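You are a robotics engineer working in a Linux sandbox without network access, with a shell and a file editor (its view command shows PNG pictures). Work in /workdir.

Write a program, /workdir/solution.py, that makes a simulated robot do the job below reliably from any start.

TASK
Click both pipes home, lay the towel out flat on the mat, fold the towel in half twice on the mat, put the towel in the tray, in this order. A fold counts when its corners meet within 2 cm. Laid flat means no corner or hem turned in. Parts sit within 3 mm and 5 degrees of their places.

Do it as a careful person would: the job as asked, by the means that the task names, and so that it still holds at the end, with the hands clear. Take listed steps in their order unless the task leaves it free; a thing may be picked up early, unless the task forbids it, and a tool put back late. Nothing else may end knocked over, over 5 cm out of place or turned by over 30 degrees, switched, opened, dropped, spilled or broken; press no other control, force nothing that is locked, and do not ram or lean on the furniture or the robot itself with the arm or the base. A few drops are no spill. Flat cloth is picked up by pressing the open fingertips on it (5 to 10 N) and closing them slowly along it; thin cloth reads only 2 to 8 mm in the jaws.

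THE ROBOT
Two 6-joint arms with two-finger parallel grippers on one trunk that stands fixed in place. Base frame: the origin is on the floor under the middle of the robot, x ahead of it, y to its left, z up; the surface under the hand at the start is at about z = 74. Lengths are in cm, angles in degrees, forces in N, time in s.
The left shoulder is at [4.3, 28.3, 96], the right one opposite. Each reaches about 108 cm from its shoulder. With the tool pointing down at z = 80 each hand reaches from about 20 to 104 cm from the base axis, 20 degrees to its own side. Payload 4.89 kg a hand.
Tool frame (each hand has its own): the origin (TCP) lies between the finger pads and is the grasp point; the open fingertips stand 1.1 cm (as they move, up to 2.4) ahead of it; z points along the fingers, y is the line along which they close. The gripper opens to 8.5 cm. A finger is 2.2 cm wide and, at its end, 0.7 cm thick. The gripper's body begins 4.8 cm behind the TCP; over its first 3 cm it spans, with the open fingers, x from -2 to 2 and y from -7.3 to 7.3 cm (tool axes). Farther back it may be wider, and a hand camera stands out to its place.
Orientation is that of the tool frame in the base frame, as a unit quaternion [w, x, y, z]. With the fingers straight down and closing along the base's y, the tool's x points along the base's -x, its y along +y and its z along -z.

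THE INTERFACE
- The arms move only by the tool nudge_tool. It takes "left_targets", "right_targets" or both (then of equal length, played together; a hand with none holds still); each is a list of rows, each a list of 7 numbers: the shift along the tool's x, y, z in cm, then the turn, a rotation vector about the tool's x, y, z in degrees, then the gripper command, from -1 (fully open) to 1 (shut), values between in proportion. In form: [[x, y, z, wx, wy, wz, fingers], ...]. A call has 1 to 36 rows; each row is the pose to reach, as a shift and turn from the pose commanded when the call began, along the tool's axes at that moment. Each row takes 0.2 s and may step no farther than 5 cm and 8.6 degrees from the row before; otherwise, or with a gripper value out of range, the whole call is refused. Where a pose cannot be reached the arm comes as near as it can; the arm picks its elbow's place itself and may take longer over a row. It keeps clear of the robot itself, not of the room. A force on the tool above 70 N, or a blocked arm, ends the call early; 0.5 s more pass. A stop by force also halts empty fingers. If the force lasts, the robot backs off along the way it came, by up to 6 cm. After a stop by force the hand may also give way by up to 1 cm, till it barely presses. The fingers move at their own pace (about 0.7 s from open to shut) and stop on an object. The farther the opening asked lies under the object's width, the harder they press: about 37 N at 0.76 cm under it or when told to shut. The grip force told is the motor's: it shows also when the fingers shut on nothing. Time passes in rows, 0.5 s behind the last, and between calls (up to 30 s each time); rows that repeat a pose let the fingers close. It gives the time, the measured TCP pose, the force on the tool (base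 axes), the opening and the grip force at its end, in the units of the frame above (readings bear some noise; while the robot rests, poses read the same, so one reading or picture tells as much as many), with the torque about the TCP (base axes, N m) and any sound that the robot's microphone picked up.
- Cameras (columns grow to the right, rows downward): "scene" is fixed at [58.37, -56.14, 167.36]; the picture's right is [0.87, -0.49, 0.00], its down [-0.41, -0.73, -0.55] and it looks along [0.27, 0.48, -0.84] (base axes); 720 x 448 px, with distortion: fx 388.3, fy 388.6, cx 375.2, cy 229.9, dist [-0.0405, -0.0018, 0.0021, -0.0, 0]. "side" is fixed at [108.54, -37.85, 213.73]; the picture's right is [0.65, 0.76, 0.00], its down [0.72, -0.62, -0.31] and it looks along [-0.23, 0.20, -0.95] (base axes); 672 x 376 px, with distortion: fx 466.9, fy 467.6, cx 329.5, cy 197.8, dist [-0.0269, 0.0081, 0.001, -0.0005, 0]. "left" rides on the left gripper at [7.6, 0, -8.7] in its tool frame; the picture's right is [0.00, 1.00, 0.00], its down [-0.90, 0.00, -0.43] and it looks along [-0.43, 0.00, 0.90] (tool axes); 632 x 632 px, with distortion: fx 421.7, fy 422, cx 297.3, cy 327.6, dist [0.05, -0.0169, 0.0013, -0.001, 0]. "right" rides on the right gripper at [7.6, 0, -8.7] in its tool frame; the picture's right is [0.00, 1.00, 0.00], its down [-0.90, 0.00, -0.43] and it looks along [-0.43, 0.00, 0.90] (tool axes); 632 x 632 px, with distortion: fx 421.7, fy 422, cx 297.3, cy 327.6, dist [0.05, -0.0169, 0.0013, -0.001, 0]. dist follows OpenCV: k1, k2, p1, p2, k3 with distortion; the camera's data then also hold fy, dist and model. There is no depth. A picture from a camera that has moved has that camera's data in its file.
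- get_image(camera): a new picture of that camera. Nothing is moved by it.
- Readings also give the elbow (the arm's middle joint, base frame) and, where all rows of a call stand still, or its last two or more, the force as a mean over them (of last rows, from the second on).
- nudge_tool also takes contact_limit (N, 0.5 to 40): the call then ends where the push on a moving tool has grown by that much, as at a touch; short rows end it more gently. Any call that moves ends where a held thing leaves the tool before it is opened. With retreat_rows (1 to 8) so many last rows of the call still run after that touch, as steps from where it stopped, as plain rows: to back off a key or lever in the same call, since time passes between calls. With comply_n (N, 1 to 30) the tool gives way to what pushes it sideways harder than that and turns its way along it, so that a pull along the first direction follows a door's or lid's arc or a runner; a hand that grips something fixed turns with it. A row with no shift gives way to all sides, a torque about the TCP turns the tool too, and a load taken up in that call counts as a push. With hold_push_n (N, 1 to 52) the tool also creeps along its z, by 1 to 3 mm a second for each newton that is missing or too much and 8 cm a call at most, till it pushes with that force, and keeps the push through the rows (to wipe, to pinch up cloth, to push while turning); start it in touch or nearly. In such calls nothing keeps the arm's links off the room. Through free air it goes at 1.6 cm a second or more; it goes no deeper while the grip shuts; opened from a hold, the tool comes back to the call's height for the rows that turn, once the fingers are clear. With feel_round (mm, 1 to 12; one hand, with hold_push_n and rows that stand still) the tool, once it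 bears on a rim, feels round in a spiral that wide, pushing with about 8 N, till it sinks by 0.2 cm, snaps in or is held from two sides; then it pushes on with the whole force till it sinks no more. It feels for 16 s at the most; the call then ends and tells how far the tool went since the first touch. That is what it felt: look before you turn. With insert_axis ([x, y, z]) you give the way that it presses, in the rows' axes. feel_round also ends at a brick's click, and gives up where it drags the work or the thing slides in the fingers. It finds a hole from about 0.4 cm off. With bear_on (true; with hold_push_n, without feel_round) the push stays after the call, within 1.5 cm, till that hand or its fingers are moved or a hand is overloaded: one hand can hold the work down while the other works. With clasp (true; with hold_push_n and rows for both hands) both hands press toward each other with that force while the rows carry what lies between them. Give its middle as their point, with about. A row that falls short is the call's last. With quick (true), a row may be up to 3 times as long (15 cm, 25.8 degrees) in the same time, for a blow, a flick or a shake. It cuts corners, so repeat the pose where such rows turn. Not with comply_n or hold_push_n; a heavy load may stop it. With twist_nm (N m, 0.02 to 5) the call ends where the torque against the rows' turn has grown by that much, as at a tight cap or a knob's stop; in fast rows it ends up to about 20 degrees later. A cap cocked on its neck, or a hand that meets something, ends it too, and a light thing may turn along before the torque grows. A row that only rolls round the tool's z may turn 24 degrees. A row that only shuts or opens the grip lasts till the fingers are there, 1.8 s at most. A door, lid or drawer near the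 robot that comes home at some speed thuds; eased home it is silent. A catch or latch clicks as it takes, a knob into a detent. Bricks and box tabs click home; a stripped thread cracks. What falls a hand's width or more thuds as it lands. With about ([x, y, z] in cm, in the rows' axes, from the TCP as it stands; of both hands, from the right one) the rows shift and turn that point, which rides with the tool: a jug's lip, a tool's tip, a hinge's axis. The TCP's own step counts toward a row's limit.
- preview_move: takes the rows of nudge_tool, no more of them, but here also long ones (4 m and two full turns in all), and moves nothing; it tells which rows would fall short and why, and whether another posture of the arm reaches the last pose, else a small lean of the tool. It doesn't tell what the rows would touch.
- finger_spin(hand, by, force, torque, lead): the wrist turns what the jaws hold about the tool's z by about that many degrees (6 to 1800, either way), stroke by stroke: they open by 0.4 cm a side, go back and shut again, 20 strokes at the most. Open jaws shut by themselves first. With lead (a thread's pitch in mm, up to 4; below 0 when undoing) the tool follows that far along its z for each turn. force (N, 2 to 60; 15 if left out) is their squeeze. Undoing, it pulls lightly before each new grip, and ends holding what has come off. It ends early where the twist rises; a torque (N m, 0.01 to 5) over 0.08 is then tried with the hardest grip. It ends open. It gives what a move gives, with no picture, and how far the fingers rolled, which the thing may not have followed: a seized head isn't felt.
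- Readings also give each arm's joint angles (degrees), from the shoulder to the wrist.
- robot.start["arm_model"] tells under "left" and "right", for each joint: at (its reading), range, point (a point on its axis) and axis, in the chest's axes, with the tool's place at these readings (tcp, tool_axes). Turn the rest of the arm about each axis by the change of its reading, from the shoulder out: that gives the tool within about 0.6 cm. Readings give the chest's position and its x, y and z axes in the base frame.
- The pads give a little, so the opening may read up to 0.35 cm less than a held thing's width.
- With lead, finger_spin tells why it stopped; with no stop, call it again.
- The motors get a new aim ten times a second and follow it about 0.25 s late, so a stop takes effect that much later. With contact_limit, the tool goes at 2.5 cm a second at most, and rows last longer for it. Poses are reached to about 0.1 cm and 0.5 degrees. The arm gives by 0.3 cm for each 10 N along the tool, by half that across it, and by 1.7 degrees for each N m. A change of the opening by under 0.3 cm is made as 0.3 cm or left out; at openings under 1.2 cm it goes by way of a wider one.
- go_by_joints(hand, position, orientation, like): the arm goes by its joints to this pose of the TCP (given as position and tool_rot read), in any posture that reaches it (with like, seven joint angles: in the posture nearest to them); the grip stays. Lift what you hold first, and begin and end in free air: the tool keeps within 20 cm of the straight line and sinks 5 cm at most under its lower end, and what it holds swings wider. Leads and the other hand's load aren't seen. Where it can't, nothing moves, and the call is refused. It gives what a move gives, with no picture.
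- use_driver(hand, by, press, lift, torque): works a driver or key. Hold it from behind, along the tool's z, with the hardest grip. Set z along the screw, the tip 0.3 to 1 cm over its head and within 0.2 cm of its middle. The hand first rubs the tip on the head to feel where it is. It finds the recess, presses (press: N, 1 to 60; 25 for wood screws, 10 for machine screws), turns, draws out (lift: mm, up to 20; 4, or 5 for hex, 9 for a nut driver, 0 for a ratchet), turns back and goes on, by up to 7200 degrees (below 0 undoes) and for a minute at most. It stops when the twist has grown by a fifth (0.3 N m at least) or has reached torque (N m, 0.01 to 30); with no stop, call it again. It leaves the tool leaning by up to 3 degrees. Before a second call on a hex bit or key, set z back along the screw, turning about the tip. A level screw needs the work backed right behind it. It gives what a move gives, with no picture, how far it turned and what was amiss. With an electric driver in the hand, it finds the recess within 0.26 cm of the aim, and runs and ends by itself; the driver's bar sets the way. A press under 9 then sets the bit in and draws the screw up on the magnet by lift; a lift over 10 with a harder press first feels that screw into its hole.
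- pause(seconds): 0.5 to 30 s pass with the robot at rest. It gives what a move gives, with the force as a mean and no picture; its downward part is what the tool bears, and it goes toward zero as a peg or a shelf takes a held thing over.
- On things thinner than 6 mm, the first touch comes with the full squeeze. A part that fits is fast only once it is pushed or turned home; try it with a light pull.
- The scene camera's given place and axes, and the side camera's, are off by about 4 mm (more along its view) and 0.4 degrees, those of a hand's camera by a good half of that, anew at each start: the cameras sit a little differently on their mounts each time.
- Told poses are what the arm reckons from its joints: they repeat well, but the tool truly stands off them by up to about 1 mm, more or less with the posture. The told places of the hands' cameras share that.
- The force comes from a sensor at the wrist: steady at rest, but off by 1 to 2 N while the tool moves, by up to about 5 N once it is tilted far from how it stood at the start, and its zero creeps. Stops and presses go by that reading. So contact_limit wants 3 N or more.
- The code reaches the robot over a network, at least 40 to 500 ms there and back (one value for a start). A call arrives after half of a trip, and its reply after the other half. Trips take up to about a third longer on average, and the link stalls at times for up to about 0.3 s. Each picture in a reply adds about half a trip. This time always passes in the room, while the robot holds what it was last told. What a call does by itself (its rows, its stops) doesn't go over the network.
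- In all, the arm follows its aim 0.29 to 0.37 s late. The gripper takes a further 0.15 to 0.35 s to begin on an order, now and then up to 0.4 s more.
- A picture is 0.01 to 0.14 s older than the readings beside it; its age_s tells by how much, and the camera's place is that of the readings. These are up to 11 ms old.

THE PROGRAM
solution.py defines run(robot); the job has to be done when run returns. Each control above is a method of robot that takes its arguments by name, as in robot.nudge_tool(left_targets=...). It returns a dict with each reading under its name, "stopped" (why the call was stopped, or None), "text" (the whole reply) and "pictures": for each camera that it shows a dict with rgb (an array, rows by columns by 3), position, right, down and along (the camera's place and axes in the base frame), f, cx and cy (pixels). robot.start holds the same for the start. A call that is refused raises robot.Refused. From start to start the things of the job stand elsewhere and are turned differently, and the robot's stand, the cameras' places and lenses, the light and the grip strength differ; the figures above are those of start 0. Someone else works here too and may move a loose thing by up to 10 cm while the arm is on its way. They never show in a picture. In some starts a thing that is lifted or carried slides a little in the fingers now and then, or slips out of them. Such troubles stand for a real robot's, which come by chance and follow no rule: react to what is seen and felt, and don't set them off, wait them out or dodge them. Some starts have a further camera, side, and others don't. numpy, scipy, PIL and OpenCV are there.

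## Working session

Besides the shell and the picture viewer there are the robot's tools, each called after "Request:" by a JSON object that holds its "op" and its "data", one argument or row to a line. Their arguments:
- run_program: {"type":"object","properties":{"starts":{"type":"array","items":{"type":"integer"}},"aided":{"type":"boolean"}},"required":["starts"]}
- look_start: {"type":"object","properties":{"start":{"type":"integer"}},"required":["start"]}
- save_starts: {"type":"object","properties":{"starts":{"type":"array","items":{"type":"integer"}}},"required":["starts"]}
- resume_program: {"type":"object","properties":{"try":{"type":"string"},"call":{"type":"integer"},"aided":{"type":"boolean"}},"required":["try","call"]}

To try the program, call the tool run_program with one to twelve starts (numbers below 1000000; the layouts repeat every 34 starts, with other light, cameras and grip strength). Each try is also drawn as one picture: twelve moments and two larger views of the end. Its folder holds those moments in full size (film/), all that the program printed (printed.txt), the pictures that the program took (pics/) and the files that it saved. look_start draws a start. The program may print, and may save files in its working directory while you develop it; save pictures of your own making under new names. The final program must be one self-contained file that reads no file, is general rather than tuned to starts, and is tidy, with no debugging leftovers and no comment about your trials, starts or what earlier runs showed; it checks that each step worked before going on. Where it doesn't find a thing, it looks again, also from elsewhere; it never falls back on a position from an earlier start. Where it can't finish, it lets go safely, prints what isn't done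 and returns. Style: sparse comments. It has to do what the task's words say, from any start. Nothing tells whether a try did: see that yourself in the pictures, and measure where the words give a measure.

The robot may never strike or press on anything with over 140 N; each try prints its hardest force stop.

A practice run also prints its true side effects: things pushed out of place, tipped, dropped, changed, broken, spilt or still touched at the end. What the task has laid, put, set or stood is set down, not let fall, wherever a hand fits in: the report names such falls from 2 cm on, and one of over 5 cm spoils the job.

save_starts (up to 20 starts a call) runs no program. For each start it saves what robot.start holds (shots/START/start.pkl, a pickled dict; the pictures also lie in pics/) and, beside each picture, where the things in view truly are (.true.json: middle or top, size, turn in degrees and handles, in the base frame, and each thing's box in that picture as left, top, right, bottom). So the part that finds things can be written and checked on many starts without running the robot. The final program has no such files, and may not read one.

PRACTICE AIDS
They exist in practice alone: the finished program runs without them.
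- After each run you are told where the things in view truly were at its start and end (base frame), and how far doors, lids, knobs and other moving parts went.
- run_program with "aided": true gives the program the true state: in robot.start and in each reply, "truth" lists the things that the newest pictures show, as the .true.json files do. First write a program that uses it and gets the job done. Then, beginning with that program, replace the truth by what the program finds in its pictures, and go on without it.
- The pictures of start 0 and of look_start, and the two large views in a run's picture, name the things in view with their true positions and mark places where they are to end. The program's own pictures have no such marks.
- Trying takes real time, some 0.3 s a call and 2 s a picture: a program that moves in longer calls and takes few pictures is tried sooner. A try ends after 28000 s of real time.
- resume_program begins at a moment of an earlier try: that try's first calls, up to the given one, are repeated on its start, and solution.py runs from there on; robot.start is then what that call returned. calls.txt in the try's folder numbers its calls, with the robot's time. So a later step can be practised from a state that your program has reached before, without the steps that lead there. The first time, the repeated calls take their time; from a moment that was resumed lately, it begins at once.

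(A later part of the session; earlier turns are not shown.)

```bash
cd /workdir; cat src/e_towel.py src/f_main.py
```

```text
# ---------------------------------------------------------------- towel

HEAP, FLAT, STRIP, SQUARE, STOWED = range(5)


def pair(middle, z, angle, span, pitch=(0, 0), lean=0., gap=0.):
    """Two hands on a line square to `angle`, closing along `angle`, their fingers pointing `lean` degrees that way."""
    poses = {}
    for hand, inward in zip(HANDS, pitch):
        tip = at_height(middle + SIDE[hand] * heading(angle + 90) * span / 2, z)
        poses[hand] = Pose.down(tip, angle - 90 * SIDE[hand], inward, gap).but(lean=lean * heading(angle))
    return poses


def reachable(poses):
    return {hand: in_reach(hand, pose) for hand, pose in poses.items()}


class Folder(Worker):
    CORNER_GAP, FROM_HEM, FROM_SIDE = 2.7, 1.7, 2.0
    EMPTY_HANDED = ((0, 0), (0, 12), (0, -12), (10, 0), (-10, 0))
    PAST_TOWEL = ((9, -14), (9, -22), (9, -6), (2, -14), (14, -14))

    def __init__(self, arms, eyes):
        super().__init__(arms, eyes)
        self.mat = self.shape = self.basin = None
        self.stage = HEAP

    # ---- looking

    def look_over(self, place, height=108, z=MAT + .2):
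        arms = self.arms
        hand = 'left' if self.mat is None or place[1] > 12 else 'right'
        arms.lift_clear(84)
        arms.move({hand: in_reach(hand, Pose.down(at_height(place - (4.5, 0), height))), OTHER[hand]: PARK[OTHER[hand]]}, rest=2)
        view = self.eyes.look(hand)
        if view and self.mat is None:
            self.mat = find_mat(view)
        return view and find_towel(view, z, self.basin)

    def survey(self):
        """Finds the mat and the towel's outline; tells whether both are in sight."""
        first = np.array([79., 0.]) if self.mat is None else self.mat
        for offset in ((0, 0), (0, 30), (0, -25), (-12, 15), (10, 15), (0, 50)):
            shape = self.look_over(first + offset)
            for _ in range(2):
                if shape and not (shape.whole and length(shape.middle - shape.view.hand.tip[:2]) < 14):
                    shape = self.look_over(shape.middle + (2, 0), 104, MAT)
            if shape and self.mat is not None:
                self.shape = shape
                return True
        return False

    def measure(self, long, short, slack):
        """The towel's corners if it lies as a rectangle of this size, else None."""
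        quad = self.shape.quad()
        sides, strays = sides_of(quad), self.shape.strays(quad)
        print('measure', np.round(quad, 1).tolist(), 'sides', np.round(sides, 1), 'diag', round(length(quad[0] - quad[2]), 1),
              round(length(quad[1] - quad[3]), 1), 'strays', np.round(strays, 1), 'area', round(self.shape.area))
        wanted = np.array([long, short] * 2 if sides[0] > sides[1] else [short, long] * 2)
        return quad if np.abs(sides - wanted).max() < slack and max(strays) < slack else None

    def ready(self, long, short, slack):
        """The same, if it also lies on the mat with its long side ahead."""
        quad = self.measure(long, short, slack)
        if quad is None or np.abs(quad - self.mat).max() > MAT_SIZE / 2 - .5:
            return None
        ahead = quad[2] - quad[1]
        return quad if abs(length(ahead) - long) < slack and abs(angle_of(ahead)) < 30 else None

    # ---- handling cloth

    def holds(self, hands=HANDS):
        return all(self.arms.width(hand) > .08 for hand in hands)

    def press(self, poses, newtons, **options):
        arms = self.arms
        arms.move(each(poses, shift=(0, 0, 5)), each(poses, shift=(0, 0, 1.8)), rest=0)
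        for _ in range(2):
            arms.move(each(poses, shift=(0, 0, -1)), step=.5, rest=0, contact_limit=4)
            if all(arms.pose[hand].tip[2] < pose.tip[2] + 1 for hand, pose in poses.items()):
                break
        arms.push(poses, newtons, **options)

    def pinch(self, poses, newtons, way=np.zeros(2), tilt=0., lift=1.6 * UP):
        """Presses the open fingertips on the cloth and shuts them. With `way`, the finger on that side stays put
        and pins the cloth, while the hand tilts so that the other one sweeps every layer up from the mat."""
        arms = self.arms
        self.press(poses, newtons)
        gap = max(pose.gap for pose in poses.values())
        steps = [(g, gap - max(g, .6)) for g in [*np.arange(gap - .35, 1.25, -.35), 0, 0, 0]]
        rows = {hand: [arms.pose[hand].but(gap=g, shift=at_height(shut / 2 * way, 0), lean=tilt * shut / (gap - .6) * way)
                       for g, shut in steps] for hand in poses}
        arms.play(rows, hold_push_n=newtons, insert_axis=arms.downward(poses))
        lifted = arms.move({hand: arms.pose[hand].but(shift=lift, gap=0) for hand in poses}, step=.9)
        for hand in poses:
            arms.adopt(hand)
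        arms.show('pinched')
        return lifted and self.holds(poses)

    def let_go(self, gap, hands=HANDS):
        """Opens the jaws and draws the fingers out along their length."""
        arms = self.arms
        arms.move({hand: arms.pose[hand].but(gap=gap) for hand in hands}, rest=1)
        arms.move(reachable({hand: arms.pose[hand].but(shift=-4.5 * arms.pose[hand].along) for hand in hands}), step=2.5, rest=0)

    def carry(self, *way, **options):
        arms, way, hand = self.arms, [reachable(poses) for poses in way], min(way[0])
        if not arms.move(*way, **options) and self.holds(way[0]):
            reached = np.argmin([length(poses[hand].tip - arms.pose[hand].tip) for poses in way])
            arms.move(*way[reached:], **options)
        arms.show('carried')
        return self.holds(way[0])

    def drag_down(self, start, travel, angle, span, pitch, leg, floor, lean):
        """Lowers the hanging cloth so that its hem touches first and is drawn out flat behind the hands."""
        course = ((0, leg + .3, 25), (.43, leg - 1.3, 25), (.67, .62 * leg, 28), (.86, 3.6, .85 * lean), (1, 1.4, lean))
        return self.carry(*[pair(start - share * travel * heading(angle), floor + rise, angle, span, pitch, slant)
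                            for share, rise, slant in course], step=2.2)

    def draw_across(self, hand):
        """Lifts the towel by one hand till it hangs free and draws it out across the mat."""
        arms, way = self.arms, np.array([0., SIDE[hand]])
        arms.lift_clear(84)
        arms.move({hand: in_reach(hand, arms.pose[hand].but(tip=at_height(arms.pose[hand].tip[:2], 104))),
                   OTHER[hand]: PARK[OTHER[hand]]}, step=3, rest=0)
        start = self.mat + (-1, 5) - 17 * way
        course = ((6, 41, 0), (0, 41, 0), (0, 37, 5), (14, 24, 15), (28, 10, 25), (36, 3.5, 25), (38, 1.8, 15))
        self.carry(*[{hand: Pose.down(at_height(start + ahead * way, MAT + rise), gap=0).but(lean=-lean * way)}
                     for ahead, rise, lean in course], step=3)
        self.let_go(5, [hand])

    def put_down(self):
        """Lays down whatever the hands still hold of the towel."""
        arms = self.arms
        shut = [hand for hand in HANDS if arms.pose[hand].gap == 0]
        holding = [hand for hand in shut if self.holds([hand])]
        if empty := [hand for hand in shut if hand not in holding]:
            self.let_go(3, empty)
        if len(holding) == 1 and arms.pose[holding[0]].tip[2] > MAT + 6:
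            self.draw_across(holding[0])
        elif holding:
            low = {hand: arms.pose[hand].but(tip=at_height(arms.pose[hand].tip[:2], MAT + 1.5)) for hand in holding}
            arms.move(reachable(low), step=2, contact_limit=8)
            self.let_go(3, holding)

    # ---- laying out

    def corner_pose(self, hand, corner):
        hem, side = corner.edge[hand], corner.edge[OTHER[hand]]
        tip = at_height(corner.at + self.FROM_HEM * side + self.FROM_SIDE * hem, TABLE + .2)
        options = [Pose.down(tip, angle_of(side), pitch, self.CORNER_GAP) for pitch in range(22, 42, 3)]
        usable = [p for p in options if spare_reach(hand, p.raised(6)) > 1.5 and abs(angle_of(side)) < 135]
        return usable[0] if usable else None

    def sight_corner(self, hand, corner):
        """Hovers over the corner and finds it again from close by."""
        for _ in range(3):
            pose = self.corner_pose(hand, corner)
            if pose is None:
                return None
            side = corner.edge[OTHER[hand]]
            hover = in_reach(hand, pose.but(shift=at_height(4 * side, 9), gap=WIDE, lean=-12 * side))
            self.arms.go(hand, hover)
            shape = find_towel(self.eyes.look(hand), TABLE + .3, self.basin)
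            alike = [c for c in (shape.corners() if shape else []) if c.edge[hand] @ corner.edge[hand] > .6]
            seen = min(alike, key=lambda c: length(c.at - corner.at), default=None)
            print(' corner', hand, corner.at.round(1), seen and (seen.at.round(1), round(angle_of(seen.edge[OTHER[hand]])), seen.run))
            if seen is None or length(seen.at - corner.at) > 5:
                return None
            moved, corner = length(seen.at - corner.at), seen
            if moved < 1.5:
                break
        return corner

    def take_corner(self, hand, corner):
        for _ in range(2):
            corner = corner and self.sight_corner(hand, corner)
            pose = corner and self.corner_pose(hand, corner)
            if not pose:
                return False
            if self.pinch({hand: pose}, 7):
                return True
        return False

    def open_pleat(self, hand, corner):
        """Holds the corner down while the other hand draws the hem tight."""
        arms, other = self.arms, OTHER[hand]
        hem, side = corner.edge[hand], corner.edge[other]
        spot = corner.at + 1.3 * side + hem
        held = arms.pose[other]
        out = lambda distance: in_reach(other, held.but(tip=at_height(spot + distance * hem, TABLE + 4)))
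        self.press({hand: in_reach(hand, Pose.down(at_height(spot, TABLE + .1), angle_of(side), 0, 0))}, 7, bear_on=True)
        arms.go(other, held.raised(2.5), out(TOWEL - 9.5), step=2, rest=0)
        arms.go(other, out(TOWEL - 2), step=.5, rest=0, contact_limit=3)
        arms.show('taut')
        arms.go(other, arms.pose[other].but(shift=at_height(-2 * hem, -1.5)), rest=0)
        arms.go(hand, arms.pose[hand].raised(3), step=1.5, rest=0)

    def hang(self, x, z, pitch, span):
        return {hand: Pose.down((self.mat[0] + x, self.mat[1] + SIDE[hand] * span / 2, z), 0, pitch, 0) for hand in HANDS}

    def spread(self, corners):
        """Takes the towel by two neighbouring corners and draws it out on the mat."""
        arms = self.arms
        first, second = sorted(HANDS, key=lambda hand: -min(corners[hand].run[hand], 7) + .1 * SIDE[hand])
        arms.move({second: PARK[second], first: arms.pose[first].but(tip=at_height(
            corners[first].at + (-6, 12 * SIDE[first]), 94))}, rest=0)
        if not self.take_corner(first, corners[first]):
            return False
        corner = corners[second]
        if corner.run[second] < 5.5:
            corner = self.sight_corner(second, corner)
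            if corner:
                self.open_pleat(second, corner)
        if not self.take_corner(second, corner):
            return False
        top = MAT + TOWEL + 2.7
        span = TOWEL - 2 * self.FROM_SIDE - self.CORNER_GAP - 2
        if not self.carry(each(arms.pose, shift=(0, -2, 13)), self.hang(1, top, 30, span), step=3):
            return False
        arms.move(reachable(self.hang(1, top, 30, span + 7)), step=.25, rest=0, contact_limit=3)
        span = length(arms.pose['left'].tip - arms.pose['right'].tip) - .8
        print('span', round(span, 1))
        if not (self.carry(self.hang(18, top - 1, 35, span), step=3, rest=3) and self.carry(
                self.hang(15, top - 6, 30, span), self.hang(-5, MAT + 8.7, 25, span), self.hang(-10, MAT + 2.2, 25, span),
                self.hang(-11.5, MAT + 1.1, 25, span), step=2.5, rest=0)):
            return False
        arms.move(self.hang(-12, MAT + .2, 25, span - .6), step=.5, rest=0, contact_limit=3)
        arms.push(HANDS, 5)
        rows = {hand: [arms.pose[hand].but(gap=gap, shift=(0, SIDE[hand] * gap * .55, 0))
                       for gap in (1.3, 1.3, 1.65, 2, 2.35, 2.7, 3.05, 3.4)] for hand in HANDS}
        arms.play(rows, hold_push_n=5, insert_axis=arms.downward(HANDS))
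        arms.move(each(arms.pose, shift=(0, 0, 2)), step=.7, rest=0)
        return True

    def stretch(self, quad, index):
        """Presses two opposite corners and draws them apart till the diagonal has its length."""
        ends = dict(zip(HANDS, sorted(quad[[index, index + 2]], key=lambda c: -c[1])))
        way = unit(ends['left'] - ends['right'])
        pull = float(np.clip((TOWEL * 2 ** .5 + .9 - length(ends['left'] - ends['right'])) / 2, .5, 1.6))
        poses = reachable({hand: Pose.down(at_height(end - SIDE[hand] * 1.7 * way, MAT + .1), wrap(angle_of(way) + 90, 180), 0, 0)
                           for hand, end in ends.items()})
        self.arms.move(reachable(each(poses, shift=(0, 0, 12))), rest=0)
        self.press(poses, 4)
        apart = {hand: pose.but(shift=at_height(SIDE[hand] * pull * way, 0)) for hand, pose in self.arms.pose.items()}
        self.arms.move(apart, step=.25, hold_push_n=4, insert_axis=self.arms.downward(HANDS))
        self.arms.show('stretched')
        self.arms.move(each(self.arms.pose, shift=(0, 0, 2)), step=.7, rest=0)

    def smooth(self):
        """Squares up a towel that lies open; gives its corners once it is flat."""
        for tries_left in (2, 1, 0):
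            quad = self.measure(TOWEL, TOWEL, 2.5)
            if quad is None:
                return None
            diagonals = [length(quad[i] - quad[i + 2]) for i in (0, 1)]
            if not tries_left or (abs(diagonals[0] - diagonals[1]) < .7 and self.shape.strays(quad)[0] < .9):
                break
            self.stretch(quad, int(np.argmin(diagonals)))
            if not self.survey():
                return None
        return self.ready(TOWEL, TOWEL, 1.4)

    def shake_out(self, attempt):
        """Pinches the towel near a corner, or else near its edge, and draws it across the mat."""
        shape = self.shape
        spots = [(c.at, unit(c.edge['left'] + c.edge['right'])) for c in sorted(shape.corners(), key=lambda c: c.doubt)]
        tips = sorted(shape.points[::40], key=lambda p: -length(p - shape.middle))[:3]
        spots = [(at, way) for at, way in spots + [(p, unit(shape.middle - p)) for p in tips] if 58 < at[0] < 98]
        at, way = spots[attempt % min(len(spots), 3)] if spots else (shape.middle, heading(0))
        self.pull_out(at + 3.3 * way, wrap(angle_of(way), 180), TABLE + .3)

    def pull_out(self, spot, yaw, z):
        hand = 'left' if spot[1] > self.mat[1] else 'right'
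        pose = in_reach(hand, Pose.down(at_height(spot, z), yaw, 0, 3.2))
        self.arms.move({hand: in_reach(hand, pose.raised(16)), OTHER[hand]: PARK[OTHER[hand]]}, rest=0)
        if self.pinch({hand: pose}, 7):
            self.draw_across(hand)

    def lay_out(self, attempt):
        pairs = [p for p in self.shape.neighbours() if all(self.corner_pose(hand, p[hand]) for hand in HANDS)]
        print('# lay out', attempt, 'pairs', len(pairs), 'area', round(self.shape.area))
        if attempt > 2:
            raise GiveUp('no recovery yet')
        if pairs:
            self.spread(pairs[0])
        else:
            self.shake_out(attempt)

    # ---- folding

    def lies_as(self, quad):
        """Whether the outline near the right hand is still where it was."""
        view, near = self.eyes.look('right'), self.arms.pose['right'].tip[:2]
        border = [(a + share * (b - a), left_of(unit(b - a))) for a, b in zip(quad, np.roll(quad, -1, 0))
                  for share in np.linspace(.1, .9, 17)]
        wrong = [view.sample(view.shows[colour], [at_height(point + depth * inward, MAT) for point, inward in border
                                                 if length(point - near) < 12] or [at_height(near, MAT)])
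                 for colour, depth in (('mat', 1), ('white', -1.2))]
        print('lies_as', [(int(np.nansum(w)), int(np.isfinite(w).sum())) for w in wrong])
        return np.nansum(wrong) <= .1 * np.isfinite(wrong).sum()

    def approach(self, quad, poses):
        wide = {hand: pose.but(shift=at_height(4 * unit(pose.tip[:2] - poses[OTHER[hand]].tip[:2]), 13)) for hand, pose in poses.items()}
        self.arms.move(reachable(wide), reachable(each(poses, shift=(0, 0, 6))))
        return self.lies_as(quad)

    def held_span(self):
        return length(self.arms.pose['left'].tip - self.arms.pose['right'].tip)

    def fold_once(self, quad):
        """Pinches the middle line, lifts it till both halves hang and lays them down as a strip that points ahead."""
        left, right = (quad[0] + quad[3]) / 2, (quad[1] + quad[2]) / 2
        middle, angle, gap = (left + right) / 2, angle_of(left - right) - 90.5, 4
        poses = pair(middle, MAT + .1, angle, length(left - right) - 4, gap=gap)
        if not (self.approach(quad, poses) and self.pinch(poses, 7)):
            return
        span, leg = self.held_span(), (TOWEL - gap) / 2
        start = self.mat + (-1.7, -16.5)
        turning = [pair(middle + share * (start - middle), MAT + leg + 3, angle - share * (90 + angle), span, lean=28 * share)
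                   for share in np.linspace(0, 1, 5)]
        if self.carry(*turning, step=2.2, rest=2) and self.drag_down(start, 20, -90, span, (0, 0), leg, MAT, 42):
            self.let_go(1.5)

    def fold_again(self, quad):
        """Carries the near end of the strip over onto the far end."""
        arms, depth, gap = self.arms, 2.3, 3.
        near, far = quad[:2].mean(0), quad[2:].mean(0)
        way, first, last = unit(far - near), angle_of(quad[0] - quad[1]) - 90, angle_of(quad[3] - quad[2]) - 90
        poses = pair(near + (depth - gap / 2) * way, MAT + .1, first, length(quad[0] - quad[1]) - 4.4, (25, 0), 6, gap)
        if not self.approach(quad, poses):
            return
        held = self.pinch(poses, 9, heading(first), 6, at_height(2.5 * way, 3.5))
        span = self.held_span()
        held = held and self.carry(pair(near + 9.4 * way, MAT + 8.5, first, span, (25, 0), 5), step=1.8)
        if not held or self.left_behind(quad[1], way):
            arms.move(*[each(poses, shift=at_height(ahead * way, rise), lean=25 * way, gap=0) for ahead, rise in ((3, 4), (1, 1.2))], step=1.5)
            return self.let_go(2.6)
        arc = [pair(far - 13.3 * way, MAT + 10.4, angle_of(way), span, (27, 5)),
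               pair(far - 7.8 * way, MAT + 8, last, span, (28, 10), -4),
               pair(far - 4.5 * way, MAT + 5.5, last, span, (28, 10), -6)]
        if not self.carry(*arc, step=1.8):
            self.carry(arc[-1], step=1.8)
        view, across = self.eyes.look('right'), unit(quad[3] - quad[2])
        far = (far - way * self.edge_shift(view, quad[2], across, -way, np.arange(1.5, 6, .5))
               + across * self.edge_shift(view, quad[2], -way, across, np.arange(1.5, 3.6, .4)))
        self.carry(pair(far - (depth - .6) * way, MAT + 2, last, span, (28, 10), -6), step=1.5)
        arms.move(each(arms.pose, gap=gap, shift=at_height(1.2 * way, 0)), rows=4, rest=2)
        arms.move(*[reachable(each(arms.pose, shift=at_height(ahead * way, rise))) for ahead, rise in ((.5, 2.5), (-2, 9))], step=1.5, rest=0)

    def left_behind(self, corner, way):
        """Whether a layer still lies where the lifted end has been."""
        view = self.eyes.look('right')
        places = [at_height(corner + along * way + across * left_of(way), MAT + .1)
                  for along in np.arange(1, 5.1, .5) for across in np.arange(.5, 4, .5)]
        cloth = view.sample(view.shows['white'] | view.shows['blue'], places)
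        print('left behind', np.nansum(cloth), np.isfinite(cloth).sum())
        return np.nansum(cloth) > 5

    def edge_shift(self, view, corner, along, inward, distances):
        """How far an edge has moved inward, close to its corner."""
        depths, shifts = np.arange(-2.5, 3, .1), []
        for distance in distances:
            places = [at_height(corner + distance * along + depth * inward, MAT + .5) for depth in depths]
            cloth = view.sample(view.shows['white'] | view.shows['blue'], places)
            if cloth[0] == 0 and (cloth == 1).any():
                shifts.append(depths[np.argmax(cloth == 1)])
        print('# shift', np.round(shifts, 1))
        return float(np.median(shifts)) if len(shifts) > 2 else 0.

    def top_offset(self, quad):
        """How far the top layer's free corner lies from the outline's."""
        middle, angle, shown = self.shape.view.cross(quad.mean(0), MAT + .6)
        offset = middle + TOWEL / 4 * (heading(angle) - heading(angle + 90)) - quad[2]
        print('# top', offset.round(1), angle, round(shown, 2))
        return length(offset) if shown > .88 else np.inf

    # ---- putting away

    def sight_basin(self, offsets):
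        """Finds the tray's basin by its two pipes."""
        arms = self.arms
        for offset in offsets:
            pose = Pose.down(at_height(self.basin[0] + offset, 101), gap=arms.pose['right'].gap)
            arms.move({'left': PARK['left'], 'right': in_reach('right', pose)}, step=3, rest=2)
            view = self.eyes.look('right')
            basin = view.basin()
            print('# basin', basin and np.round([*basin[0], basin[1]], 1))
            if basin:
                self.basin = basin
                return view
        raise GiveUp('the tray is not in sight')

    def over_basin(self, across, rise, lean=0., gap=0.):
        middle, angle = self.basin
        tip = at_height(middle + 1.3 * heading(angle) + across * heading(angle + 90), TRAY_FLOOR + rise)
        return {'right': Pose.down(tip, angle, 0, gap).but(lean=lean * heading(angle + 90))}

    def tray_unmoved(self):
        middle, angle = self.basin
        pipe = middle + SOCKETS_TO_BASIN * heading(angle) - SOCKET_SPACING / 2 * heading(angle + 90)
        return nearest(self.eyes.look('right').pipes(), pipe, 1.2) is not None

    def stow(self, quad):
        """Takes the folded towel by its open side and lays it in the tray; tells whether it got there."""
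        arms, over, depth, gap = self.arms, self.over_basin, 4.8, 5.5
        self.sight_basin(self.EMPTY_HANDED)
        ahead = unit(quad[2] - quad[1])
        way, leg = left_of(ahead), TOWEL / 2 - depth + .5
        grip = Pose.down(at_height(quad[1:3].mean(0) + ahead + (depth - gap / 2) * way, MAT + .1), angle_of(ahead), 0, gap).but(lean=4 * way)
        arms.go('right', in_reach('right', grip.raised(14)), in_reach('right', grip.raised(8)))
        if not (self.lies_as(quad) and self.pinch({'right': grip}, 12, way, 4, at_height(2 * way, 4))
                and self.carry({'right': arms.pose['right'].but(shift=at_height(5 * way, 15))}, step=2.2, rest=0)):
            return False
        for looks_left in (2, 1, 0):
            if not self.carry(over(8, 19), over(8, leg + 7), step=2.5, rest=3):
                return False
            if not looks_left or self.tray_unmoved():
                break
            self.sight_basin(self.PAST_TOWEL)
        self.carry(over(8, leg + .5, 5), over(4.5, leg - 1, 15), over(1, .62 * leg, 20), over(-2.4, 3, 15), over(-3.3, 1.8, 10), step=1.5)
        arms.move(over(-3.3, 1.8, 10, 6), rest=3)
        arms.move(over(-3.8, 5, 10, 6), over(-3.8, 10, 5, 6), step=1.5, rest=0)
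        return True

    def lies_in_tray(self):
        view = self.sight_basin(self.EMPTY_HANDED)
        basin, angle = self.basin
        middle, _, shown = view.cross(basin, TRAY_FLOOR + .6)
        offset = np.abs([(middle - basin) @ heading(angle + side) for side in (0, 90)])
        print('# in tray', offset.round(1), round(shown, 2))
        return shown > .8 and offset.max() < 4

    # ---- the steps in their order

    def advance(self, attempt):
        """Does the next step for the towel as it is seen to lie; starts over where a step has come undone."""
        if self.stage >= STRIP and (quad := self.ready(TOWEL / 2, TOWEL / 2, 2.2)) is not None and self.top_offset(quad) < 2.2:
            self.stage = SQUARE
            if self.stow(quad) and self.lies_in_tray():
                self.stage = STOWED
        elif self.stage >= FLAT and (quad := self.ready(TOWEL, TOWEL / 2, 1.6)) is not None:
            self.stage = STRIP
            self.fold_again(quad)
        elif (quad := self.smooth()) is not None:
            self.stage = FLAT
            self.fold_once(quad)
        else:
            self.stage = HEAP
            self.lay_out(attempt)

    def run(self, basin):
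        self.basin, unseen = basin, 0
        for attempt in range(9):
            if self.survey():
                self.advance(attempt)
            elif self.stage == SQUARE and (unseen := unseen + 1) < 4:
                self.pull_out(self.basin[0] + 3 * heading(120 * unseen), 0, TRAY_FLOOR + .2)
            else:
                raise GiveUp('the towel or the mat is not in sight')
            if self.stage == STOWED:
                return
            self.put_down()
        raise GiveUp('the towel does not come to lie as it should')


# ---------------------------------------------------------------- the job

def run(robot):
    arms = Arms(robot)
    eyes = Eyes(robot, arms)
    fitter, folder = PipeFitter(arms, eyes), Folder(arms, eyes)
    basin = None
    try:
        arms.lift_clear(100)
        arms.go('left', PARK['left'], rest=0)
        basin = fitter.run()
        folder.run(basin)
    except (GiveUp, robot.Refused) as reason:
        steps = {'click both pipes home': basin is not None, 'lay the towel out flat': folder.stage >= FLAT,
                 'fold it twice': folder.stage >= SQUARE, 'put it in the tray': False}
        say(f'Stopped: {reason}. Not done: {", ".join(step for step, done in steps.items() if not done)}.')
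        if basin is not None:
            folder.put_down()
    arms.lift_clear(95)
```

```bash
cd /workdir; cat dev/b.sh dev/x.sh dev/mk.sh dev/hook.py dev/x_common.py dev/off.py dev/v.sh dev/s.py dev/pk.py dev/at.py; cat dev/x1.py
```

```text
#!/bin/bash
cd /workdir; dev/mk.sh ${2:-2400} src/[a-y]_*.py dev/hook.py $1
#!/bin/bash
cd /workdir; dev/mk.sh ${2:-1500} src/[a-y]_*.py dev/hook.py dev/x_common.py $1
#!/bin/bash
# usage: mk.sh seconds files...
w=$1; shift
( echo "WATCH=$w"; cat /workdir/dev/dog.py; cat "$@" ) > /workdir/solution.py
python3 -m py_compile /workdir/solution.py && ! grep -n "while " /workdir/solution.py | grep -v '#' | grep -E "^\s*[0-9]+:\s*while "

def _show(s, tag=''):
    l = s.reply
    print(tag, 't', l['clock'], *[f"| {h[0]} {np.round(s.actual(h).tip,2).tolist()} F{l[h+'_wrist_force']} w{l[h+'_width']}" for h in HANDS if s.pose[h].tip[2] < 97], l.get('heard') or '', l.get('stopped') or '')
Arms.show = _show
_look = Eyes.look
_seen = {}
def _spy(self, hand):
    get = self.robot.get_image
    class R:
        def get_image(_, **k):
            r = get(**k); self.last = r; return r
    real, self.robot = self.robot, R()
    try: v = _look(self, hand)
    finally: self.robot = real
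    out = []; n = {}
    for t in self.last.get('truth', []):
        n[t['name']] = n.get(t['name'], 0) + 1
        if t['name'] == 'towel':
            C = np.array(t['own_corners']); d = (t['own_corners'], 'top', t['top_z'], 'D', [round(length(C[i] - C[j]), 1) for i, j in ((0,1),(1,2),(2,3),(3,0),(0,2),(1,3))])
        else: d = (t.get('centre') or t.get('top'), t.get('tilt'), t.get('yaw'))
        key = (t['name'], str(d))
        if key not in _seen: out.append(f"{t['name']} {d}")
        _seen[key] = 1
    if out: print('      TRUTH', self.arms.reply['clock'], ' ; '.join(out))
    return v
Eyes.look = _spy
_play = Arms.play
def _play2(self, rows, **o):
    t0 = self.reply['clock']
    ok = _play(self, rows, **o)
    if 'hold_push_n' in o and len(next(iter(rows.values()))) > 6:
        odd = [l for l in self.reply['text'].split('\n') if not l.startswith(('left_', 'right_', 'clock', 'chest')) and l.strip()]
        print('   PUSHROWS', len(next(iter(rows.values()))), 'dt', round(self.reply['clock'] - t0, 1), {h: (np.round(self.actual(h).tip - p[-1].tip, 2).tolist(), self.width(h), self.force(h).tolist()) for h, p in rows.items()}, odd)
    if not ok and 'as much as was asked' not in str(self.reply['stopped']): print('   NOT ARRIVED', self.reply['clock'], self.reply['stopped'], {h: np.round(self.actual(h).tip - p[-1].tip, 1).tolist() for h, p in rows.items()})
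    if not ok and not self.reply["stopped"]: print("   TEXT", self.reply["text"][:400].replace("\n", " | "))
    if self.reply.get('heard'): print('   HEARD', self.reply['clock'], self.reply['heard'])
    return ok
Arms.play = _play2
def setup(robot, name=None):
    arms = Arms(robot); eyes = Eyes(robot, arms)
    for l in open(f'/workdir/runs/{name}/log.txt') if name else []:
        if l.startswith('mount'): eyes.mount['right'] = np.array(l.split('[')[1].split(']')[0].split(), float)
    f = Folder(arms, eyes); f.basin = (np.array([73.1, -32.8]), 0.); f.mat = np.array([79., 1.7]); f.survey()
    return arms, eyes, f
def variant():
    n = int(open('/workdir/dev/variant').read())
    open('/workdir/dev/variant', 'w').write(str(n + 1))
    return n

def fold2b(f, q, insets, depth=4.6, newtons=12, endlean=60, z=2.2, opening=3.5, pitch=(25, 0), bias=0.):
    """far -> near; insets: {hand: distance from the open (right) edge}"""
    arms = f.arms; gap = depth + .7
    near, far = q[:2].mean(0), q[2:].mean(0); way = unit(near - far); across = left_of(-way); mid = (near + far) / 2
    width = length(q[3] - q[2]); R = length(far - near) / 2 - depth
    PT = dict(zip(HANDS, pitch))
    def at(c, rise, lean, gap=0):
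        return {h: Pose.down(at_height(c + (i - width / 2) * across, MAT + rise), angle_of(-way) - 90 * SIDE[h], PT[h], gap).but(lean=lean * way) for h, i in insets.items()}
    P = at(far + (depth - gap / 2) * way, .1, 4, gap)
    print('spare', {h: round(spare_reach(h, p), 1) for h, p in P.items()})
    arms.move(reachable({h: p.but(shift=(0, 4 * SIDE[h], 13)) for h, p in P.items()}), reachable(each(P, shift=(0, 0, 6))))
    f.pinch(P, newtons, way, 4, at_height(2.5 * way, 3.5)); f.eyes.look('right')
    f.carry(at(mid - .35 * R * way, .72 * R, -5), step=1.8); f.eyes.look('right')
    f.carry(at(mid + .15 * R * way, .86 * R, -.4 * endlean), at(mid + .6 * R * way, .66 * R, -.75 * endlean), at(mid + (R - .8 + bias) * way, 4, -endlean), step=1.8); f.eyes.look('right')
    f.carry(at(mid + (R + bias) * way, z, -endlean), step=1.5)
    up = at_height(-way * np.cos(np.radians(endlean)), np.sin(np.radians(endlean)))
    arms.move({h: arms.pose[h].but(gap=opening, shift=(opening / 2 - .3) * up) for h in P}, rows=4, rest=2); f.eyes.look('right'); arms.show('open')
    arms.move(*[{h: arms.pose[h].but(shift=at_height(a * way, r)) for h in P} for a, r in ((4, 1.5), (7, 6))], step=1.2, rest=0); f.eyes.look('right')

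def fold1y(f, quad, x=83.8):
    left, right = (quad[0] + quad[3]) / 2, (quad[1] + quad[2]) / 2
    middle, angle, gap = (left + right) / 2, angle_of(left - right) - 90, 4
    poses = pair(middle, MAT + .1, angle, length(left - right) - 4, gap=gap)
    f.approach(quad, poses); f.pinch(poses, 7)
    span, leg = f.held_span(), (TOWEL - gap) / 2
    start = np.array([x, f.mat[1]])
    f.carry(pair(middle, MAT + leg + 3, angle, span), pair(start, MAT + leg + 3, 0, span, lean=28), step=2.2, rest=2)
    f.drag_down(start, 20, 0, span, (0, 0), leg, MAT, 42); f.let_go(1.5)

def fold2y(f, q, inset=6, depth=4.6, newtons=12, endlean=60, z=2.2, opening=3.5, bias=0., lean0=4, tilt=4, out=((4, 1.5), (7, 6)), looks=True):
    """left -> right with the right hand; inset from the open (far) edge"""
    arms = f.arms; gap = depth + .7; h = 'right'
    look = lambda: looks and f.eyes.look(h)
    src = q[3] + inset * unit(q[0] - q[3]); dst = q[2] + inset * unit(q[1] - q[2]); way = unit(dst - src); mid = (src + dst) / 2
    R = length(dst - src) / 2 - depth
    first, last = angle_of(q[3] - q[0]), angle_of(q[2] - q[1])
    at = lambda c, rise, lean, yaw=last, gap=0: {h: Pose.down(at_height(c, MAT + rise), yaw, 0, gap).but(lean=lean * way)}
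    P = at(src + (depth - gap / 2) * way, .1, lean0, first, gap)
    print('spare', {h: round(spare_reach(h, p), 1) for h, p in P.items()})
    arms.move(reachable(each(P, shift=(0, 0, 13))), reachable(each(P, shift=(0, 0, 6))))
    f.pinch(P, newtons, way, tilt, at_height(2.5 * way, 3.5))
    f.carry(at(mid - .35 * R * way, .72 * R, -5, first), step=1.8); look()
    f.carry(at(mid + .15 * R * way, .86 * R, -.4 * endlean), at(mid + .6 * R * way, .66 * R, -.75 * endlean), at(mid + (R - .8 + bias) * way, 4, -endlean), at(mid + (R + bias) * way, z, -endlean), step=1.8); look()
    up = at_height(-way * np.cos(np.radians(endlean)), np.sin(np.radians(endlean)))
    arms.move({h: arms.pose[h].but(gap=opening, shift=(opening / 2 - .3) * up)}, rows=4, rest=2); look(); arms.show('open')
    arms.move(*[{h: arms.pose[h].but(shift=at_height(a * way, r))} for a, r in out], step=1.2, rest=0); look()

def flip(f, h, hem, way, yaw, d, course, newtons, lift=(2.5, 3.5)):
    """course: (gap, lean) rows; the inner fingertip stays put"""
    arms = f.arms; gap, lean0 = course[0]
    P = Pose.down(at_height(hem + (d - gap / 2) * way, MAT + .1), yaw, 0, gap).but(lean=lean0 * way)
    arms.move(reachable({h: P.raised(9)}), rest=0)
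    f.press({h: P}, newtons)
    p = arms.pose[h]
    inner = lambda g, l: max(g, .5) / 2 * at_height(np.cos(np.radians(l)) * way, np.sin(np.radians(l)))
    rows = [p.but(gap=g, lean=(l - lean0) * way, shift=inner(gap, lean0) - inner(g, l)) for g, l in course[1:]]
    arms.play({h: rows}, hold_push_n=newtons, insert_axis=arms.downward([h]))
    arms.move({h: arms.pose[h].but(shift=at_height(lift[0] * way, lift[1]), gap=0)}, step=.9)
    arms.adopt(h); arms.show('lifted')

def ramp(*keys):
    rows = [keys[0]]
    for (g0, l0), (g1, l1) in zip(keys, keys[1:]):
        n = int(max(np.ceil(abs(g1 - g0) / .36), np.ceil(abs(l1 - l0) / 5), 1))
        rows += [(g0 + (g1 - g0) * (i + 1) / n, l0 + (l1 - l0) * (i + 1) / n) for i in range(n)]
    return rows + [(0, keys[-1][1])] * 3

def trial(f, d, course, newtons, inset=7):
    arms = f.arms; h = 'right'
    f.survey(); q = f.shape.quad()
    src = q[3] + inset * unit(q[0] - q[3]); dst = q[2] + inset * unit(q[1] - q[2]); way = unit(dst - src); yaw = angle_of(q[3] - q[0])
    at = lambda s, rise, lean, gap=0: {h: Pose.down(at_height(src + s * way, MAT + rise), yaw, 0, gap).but(lean=lean * way)}
    flip(f, h, src, way, yaw, d, course, newtons)
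    f.carry(at(11, 7.5, -10), step=1.8); f.eyes.look(h); print('src', src.round(1))
    f.carry(at(5, 4.5, 10), at(1.5, 1.5, 25), step=1.8); f.let_go(3.5, [h])

def truth(f, h='right'):
    f.eyes.look(h)
    return next((np.array(t['own_corners']) for t in f.eyes.last.get('truth', []) if t['name'] == 'towel'), None)

def stopflip(f, h, hem, way, yaw, d, stop, newtons, rise):
    arms = f.arms; gap = d + .7
    P = Pose.down(at_height(hem + (d - gap / 2) * way, MAT + .1), yaw, 0, gap).but(lean=4 * way)
    arms.move(reachable({h: P.raised(9)}), rest=0); f.press({h: P}, newtons); p = arms.pose[h]
    rows = [p.but(gap=g, lean=2 * (gap - g) / (gap - stop) * way, shift=at_height((gap - g) / 2 * way, 0)) for g in np.linspace(gap, stop, int((gap - stop) / .35) + 1)[1:]]
    arms.play({h: rows}, hold_push_n=newtons, insert_axis=arms.downward([h]))
    arms.move({h: arms.pose[h].raised(rise)}, rest=1)
    arms.move({h: arms.pose[h].but(gap=0)}, rest=0)
    arms.move({h: arms.pose[h].but(shift=at_height(2.5 * way, 3.5), gap=0)}, step=.9); arms.adopt(h)

def cycle(f, name, grab, inset=7, release=False):
    arms = f.arms; h = 'right'
    f.survey(); q = f.measure(TOWEL, TOWEL / 2, 1.3)
    if q is None or q[3][1] > 20: print('# strip spoiled'); return False
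    src = q[3] + inset * unit(q[0] - q[3]); dst = q[2] + inset * unit(q[1] - q[2]); way = unit(dst - src); yaw = angle_of(q[3] - q[0])
    L = length(dst - src)
    at = lambda s, rise, lean, gap=0: {h: Pose.down(at_height(src + s * way, MAT + rise), yaw, 0, gap).but(lean=lean * way)}
    grab(f, h, src, way, yaw)
    f.carry(at(11, 7.5, -10), step=1.8); C = truth(f)
    both = min(C[0, 2], C[3, 2]) > 78.5 and length(C[0] - C[3]) < 4.5
    if not both: print('#', name, 'MISS', C[0], C[3])
    else:
        f.carry(at(17.5, 9.3, -18), at(23, 7, -28), at(L - 3, 4.2, -35), at(L - 2.2, 3, -35), step=1.8); C = truth(f)
        if release:
            up = at_height(-way * .82, .57)
            arms.move({h: arms.pose[h].but(gap=3.5, shift=1.45 * up)}, rows=4, rest=2)
            arms.move(*[{h: arms.pose[h].but(shift=at_height(a * way, r))} for a, r in ((4, 1.5), (7, 6))], step=1.2, rest=0)
            f.survey(); C = truth(f); print('#', name, 'REL', (C[[2, 0, 3]] - C[1]).round(1).tolist()); return True
        print('#', name, 'OK', (C[[2, 0, 3]] - C[1]).round(1).tolist(), 'w', arms.width(h))
        f.carry(at(23, 7, -28), at(17.5, 9.3, -18), at(11, 7.5, -5), step=2.5, rest=0)
    f.carry(at(6, 4.5, 10), at(2.6, 1.5, 25), step=1.8); f.let_go(4, [h])
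    return True

def to_strip(robot):
    arms = Arms(robot); eyes = Eyes(robot, arms); f = Folder(arms, eyes); f.basin = (np.array([73.1, -32.8]), 0.)
    arms.lift_clear(100); arms.move(PARK); f.survey(); f.look_over(f.mat); f.survey()
    f.lay_out(0); f.survey(); q = f.smooth()
    q = q + 0
    fold1y(f, q)
    return f
import sys,json,glob,re; sys.path.insert(0,'/workdir/dev')
import geo
for f in sorted(glob.glob('/workdir/src/[a-y]_*.py')): exec(open(f).read())
np.set_printoptions(precision=2,suppress=True,linewidth=200)
CAM=np.array([[0,-.9026,-.4305],[1,0,0],[0,-.4305,.9026]])
def view(path,colour=None,gap=8.5,mount=np.zeros(6)):
    p=geo.load(path)
    A=np.array([p['right'],p['down'],p['along']]).T
    R=Rotation.from_matrix(A@CAM.T); tcp=p['position']-R.apply([7.6,0,-8.7])
    colour=colour or mat_colour(p['rgb'])
    if colour is None: return None
    v=View(p,Pose(tcp+R.apply([0,0,TIP]),R,gap),colour,mount); v.rgb=p['rgb']; v.colour=colour
    return v
def paint(v):
    im=np.zeros_like(v.rgb)
    for n,c in dict(mat=(0,120,0),white=(230,230,230),blue=(255,80,0),table=(40,80,130),orange=(0,140,255)).items(): im[v.shows[n]]=c
    d=v.black(); im[d]=im[d]//4+np.array([60,0,60],np.uint8)
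    im[v.hidden]=im[v.hidden]//2+np.array([0,0,90],np.uint8)
    return im
#!/bin/bash
cd /workdir; dev/l.sh "$@" | grep -v -e measure -e lies_as -e '^reach' -e 'TRUTH [0-9.]* leaflet' -e 'TRUTH [0-9.]* tray' | sed -e 's/TRUTH [0-9.]* towel/T/' -e 's/; leaflet.*//' -e 's/; tray.*//' -e 's/; wet.*//'
"""Short summary of the towel stages of a run: s.py 036"""
import sys,glob,re,ast,numpy as np
for d in sorted(glob.glob(f'/workdir/runs/{sys.argv[1]}_start*')):
    if len(sys.argv)>2 and d.split('start')[-1] not in sys.argv[2:]: continue
    out=[]; C=None; stage=0
    for l in open(d+'/log.txt'):
        m=re.search(r"towel \((\[\[.*?\]\])",l)
        if m: C=np.array(ast.literal_eval(m.group(1)))
        if m:
            D=[np.linalg.norm(C[i]-C[j]) for i,j in ((0,1),(1,2),(2,3),(3,0),(0,2),(1,3))]
        if l.startswith('measure'):
            a=float(l.split('area')[1]); st=re.search(r'strays \[(.*?)\]',l).group(1)
            if a>700: t=f'flat(d{D[4]-D[5]:.1f} s{st})'
            elif a>380: t=f'strip({D[1]:.1f},{D[3]:.1f} dx{C[2,0]-C[1,0]:.1f} dy{C[2,1]-C[1,1]:.1f})'
            elif max(D)>20: t='heap'
            else: t=f'sq(max{max(D):.1f} '+' '.join(f'{v[0]:.1f},{v[1]:.1f}' for v in (C-C[3])[:3])+')'
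            if not out or out[-1]!=t: out.append(t)
        if l.startswith('pinched'): out.append('w'+'/'.join(re.findall(r' w([\d.]+)',l)))
        if l.startswith('span'): out.append(l.strip())
        if l.startswith('left behind') and float(l.split()[2])>0: out.append('LB'+l.split()[2])
        if l.startswith('lies_as') and re.search(r'\([1-9]',l): out.append(l.strip())
        if 'NOT ARR' in l: out.append(l.strip()[:130])
        if 'HEARD' in l and 'snap' not in l: out.append(l.strip()[:100])
        if l.startswith('#'): out.append(l.strip()[:100])
    print(d.split('start')[-1],*out,f'END(max{max(D):.1f})')
"""pk.py run cols width idx,idx,... [starts]: pictures counted from the end of each try"""
import sys,glob,subprocess
fs=[]
for d in sorted(glob.glob(f'/workdir/runs/{sys.argv[1]}_start*')):
    if len(sys.argv)>5 and d.split('start')[-1] not in sys.argv[5:]: continue
    p=sorted(glob.glob(d+'/pics/*.png'))
    fs+=[p[int(i)] for i in sys.argv[4].split(',')]
subprocess.run(['python3','/workdir/dev/mont.py','/workdir/dev/m.png',sys.argv[2],sys.argv[3],*fs])
"""at.py run start: calls at which the towel was measured"""
import sys,re
d=f'/workdir/runs/{sys.argv[1]}_start{sys.argv[2]}'
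calls=[l.split() for l in open(d+'/calls.txt') if l[0].isdigit()]
t=0
for l in open(d+'/log.txt'):
    m=re.search(r'TRUTH ([\d.]+)',l)
    if m: t=float(m.group(1))
    if l.startswith('measure'):
        c=[c for c in calls if float(c[1])<=t+.01][-1]; print(sys.argv[2],'call',c[0],'area',l.split('area')[1].strip(),end='; ')
print()
def run(robot):
    arms, eyes, f = setup(robot, '055_start128')
    q = f.measure(TOWEL, TOWEL / 2, 1.6); h = 'right'
    src = q[3] + 4 * unit(q[0] - q[3]); way = unit(q[2] - q[3]); yaw = angle_of(q[3] - q[0])
    def probe(tag, c, lean, gap=3, forces=(5, 10, 20)):
        P = Pose.down(at_height(c, MAT + .1), yaw, 0, gap).but(lean=lean * way)
        arms.move({h: P.raised(3)}, rest=3); t0 = np.array(arms.reply['right_ft_torque']); f0 = arms.force(h)
        arms.move({h: P.raised(-1)}, step=.5, rest=0, contact_limit=4)
        for n in forces:
            arms.push([h], n, rows=5, bear_on=True); arms.reply = robot.pause(seconds=.5)
            F = arms.force(h) - f0; T = np.array(arms.reply['right_ft_torque']) - t0
            print(tag, 'lean', lean, 'n', n, 'z', round(arms.actual(h).tip[2], 3), 'F', F.round(1), 'arm', round(100 * T[0] / F[2], 2))
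        arms.move({h: P.raised(3)}, rest=0)
    probe('mat', src - 3 * way, 0); probe('cloth', src + 5 * way, 0)
    for lean in (0, 2, 4, 6, 9): probe('half', src + .8 * way, lean, forces=(10, 20))
    for lean in (2, 4, 9): probe('mat', src - 3 * way, lean, forces=(10,))
```

```bash
cd /workdir; ls dev; for r in 050 051 052 053 054 055; do ls -d runs/${r}_* 2>/dev/null | wc -l; done; python3 dev/s.py 055; ls runs | cut -d_ -f1 | sort | uniq -c | awk '$1>3' | tr '\n' ' '
```

```text
at.py
b.sh
crop.py
dog.py
e1.py
e10.py
e11.py
e12.py
e13.py
e14.py
e15.py
e16.py
e17.py
e18.py
e19.py
e2.py
e20.py
e21.py
e22.py
e3.py
e4.py
e5.py
e6.py
e7.py
e8.py
e9.py
geo.py
hook.py
l.sh
last.sh
lib0.py
lib1.py
lib2.py
m.png
m2.png
mk.sh
mock.py
mont.py
none.py
off.py
pk.py
r_full.py
r_pipes.py
r_towel.py
s.py
summ.py
v.sh
variant
which.py
x.sh
x1.py
x_common.py
1
1
1
1
1
6
128 heap # lay out 0 pairs 1 area 276 w0.23 w0.23/0.23 span 23.5 flat(d2.4 s0.8 0.6) flat(d0.5 s0.4 0.5) w0.23/0.23 strip(0.3,0.7 dx-0.1 dy0.1) w0.17/0.2 LB14.0 strip(1.1,0.6 dx-0.1 dy0.8) NOT ARRIVED 227.8 stopped in row 5 (left hand): the held thing left the tool; the commanded pose is now the measured one {'left':  w0.17/0.2 sq(max5.1 0.0,-0.4 -0.9,4.5 -2.2,4.2) # lay out 4 pairs 4 area 248 w0.2 NOT ARRIVED 267.8 None {'left': [0.9, 0.2, 2.7]} NOT ARRIVED 268.7 None {'left': [0.8, 0.2, 5.6]} NOT ARRIVED 269.6 None {'left': [0.8, 0.2, 5.6]} NOT ARRIVED 275.0 stopped in row 3 (right hand): the force on the tool passed its limit at 70 N (the readings are from after the s w0.0/0.2 NOT ARRIVED 277.9 None {'left': [0.7, 0.1, 3.2]} NOT ARRIVED 278.8 None {'left': [0.7, 0.1, 6.0]} NOT ARRIVED 279.7 None {'left': [0.7, 0.1, 6.0]} w0.0/0.2 NOT ARRIVED 289.1 None {'right': [0.3, -0.9, -1.6]} NOT ARRIVED 290.3 None {'left':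 [-0.2, -0.1, 2.3], 'right': [-0.2, -0.5, -0.7]} NOT ARRIVED 291.3 stopped in row 2 (left hand): the force on the tool passed its limit at 72 N (the readings are from after the st sq(max5.3 0.3,-0.2 0.9,5.1 -0.4,4.6) # lay out 5 pairs 4 area 250 w0.26 w0.26/0.26 span 21.8 heap # lay out 6 pairs 2 area 238 w0.2 w0.2/0.2 span 26.5 heap # lay out 7 pairs 1 area 299 w0.17 heap # lay out 8 pairs 1 area 303 heap # lay out 9 pairs 1 area 302 heap # lay out 10 pairs 1 area 302 heap # lay out 11 pairs 1 area 302 heap # lay out 12 pairs 1 area 302 heap # lay out 13 pairs 1 area 302 heap # lay out 14 pairs 1 area 302 heap # lay out 15 pairs 1 area 303 heap # lay out 16 pairs 1 area 303 heap # lay out 17 pairs 1 area 303 heap # lay out 18 pairs 1 area 303 heap # lay out 19 pairs 1 area 303 heap # lay out 20 pairs 1 area 303 heap # lay out 21 pairs 1 area 303 heap # lay out 22 pairs 1 area 303 heap # lay out 23 pairs 1 area 303 heap # lay out 24 pairs 1 area 303 heap # lay out 25 pairs 1 area 302 heap # lay out 26 pairs 1 area 302 heap # lay out 27 pairs 1 area 302 w0.23 heap # lay out 28 pairs 3 area 166 w0.23 heap # lay out 29 pairs 3 area 164 w0.0 w0.36 NOT ARRIVED 762.6 None {'right': [-2.2, -36.4, 11.2]} NOT ARRIVED 766.6 None {'left': [-0.7, 1.3, -3.5]} END(max21.4)
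129 heap # lay out 0 pairs 2 area 267 w0.25 w0.25/0.25 span 23.5 flat(d2.3 s0.5 0.3) flat(d0.4 s0.4 0.3) w0.19/0.25 strip(0.7,0.6 dx-0.3 dy0.5) w0.15/0.25 # shift [-0.2 -0.2 -0.2 -0.2 -0.2 -0.2 -0.2 -0.2 -0.2] # shift [ 0.   0.  -0.1 -0.1 -0.2 -0.1] sq(max1.8 0.0,-0.3 -0.5,-0.5 -1.7,-0.5) # top [-1.5 -0.7] -2 1.0 # basin [ 73.2 -32.7   0. ] w0.71 # basin [ 73.1 -33.    0.9] # in tray [0.2 0.3] 1.0 END(max2.0)
130 heap # lay out 0 pairs 1 area 277 w0.2 w0.16/0.2 span 23.1 flat(d2.3 s0.8 0.3) flat(d1.1 s0.4 0.3) flat(d0.7 s0.4 0.2) w0.24/0.24 strip(0.6,0.4 dx-0.4 dy0.4) w0.16/0.28 # shift [-0.2 -0.2 -0.1 -0.1 -0.1 -0.1 -0.1  0.   0. ] # shift [0.2 0.2 0.2 0.2 0.1 0.1] sq(max1.2 0.2,-0.1 0.8,0.2 0.2,0.8) # top [-0.4 -0.2] 4 1.0 # basin [ 73.3 -33.1   1. ] w0.72 # basin [ 73.4 -32.9  -0. ] # in tray [0.1 0.7] 1.0 END(max1.4)
131 heap # lay out 0 pairs 2 area 268 w0.2 w0.31/0.2 span 22.0 flat(d2.7 s1.1 0.6) flat(d0.8 s0.5 0.4) w0.23/0.23 strip(0.7,0.5 dx-0.6 dy0.4) w0.2/0.2 LB6.0 strip(1.0,0.5 dx-0.2 dy1.0) w0.23/0.23 # shift [ 0.2  0.2  0.1  0.1  0.1  0.   0.   0.  -0.1] # shift [-0.1 -0.1 -0.1 -0.1 -0.1 -0.2] sq(max1.6 0.2,-0.1 0.8,0.4 0.1,1.3) # top [-0.2  0.6] -4 1.0 # basin [ 73.1 -33.1   0.9] w1.13 # basin [ 73.2 -33.   -0.2] # basin [ 73.2 -33.   -0.1] # basin [ 73.1 -33.2   1.1] # in tray [0.1 1. ] 1.0 END(max1.5)
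132 heap # lay out 0 pairs 2 area 267 w0.19 w0.23/0.19 span 22.3 flat(d1.7 s0.8 0.5) flat(d0.3 s0.4 0.3) w0.23/0.23 strip(0.7,0.6 dx-0.2 dy0.3) w0.19/0.23 # shift [-0.8 -0.7 -0.6 -0.6 -0.6 -0.6 -0.6 -0.6 -0.6] # shift [0.2 0.2 0.2 0.2 0.2 0.2] sq(max1.3 -0.1,-0.3 0.1,0.0 -1.1,0.1) # top [-1.1 -0.3] 4 1.0 # basin [ 73.1 -33.1   1. ] w0.8 # basin [ 73.1 -33.1   0.8] # in tray [0.3 0.5] 1.0 END(max1.3)
133 heap # lay out 0 pairs 1 area 272 w0.16 w0.28/0.16 span 23.0 flat(d2.5 s1.4 0.7) flat(d1.1 s0.6 0.4) w0.24/0.24 strip(0.7,0.6 dx-0.5 dy0.4) w0.16/0.24 # shift [-0.2 -0.2 -0.1 -0.1 -0.1  0.   0.   0.   0. ] # shift [ 0.2  0.1  0.1  0.  -0.1 -0.1] sq(max1.4 0.4,-0.2 0.3,-0.5 -0.8,0.0) # top [-0.9 -0.6] 6 1.0 # basin [ 73.2 -32.9   1.1] w0.72 # basin [ 73.1 -32.8   0.1] # basin [ 73.1 -32.8   0.2] # basin [ 73.1 -32.7   0.1] # in tray [0.1 0.8] 1.0 END(max1.2)
      4 020       8 021       4 023      12 026       4 028       8 036       8 048       6 055      12 056       8 066 
```

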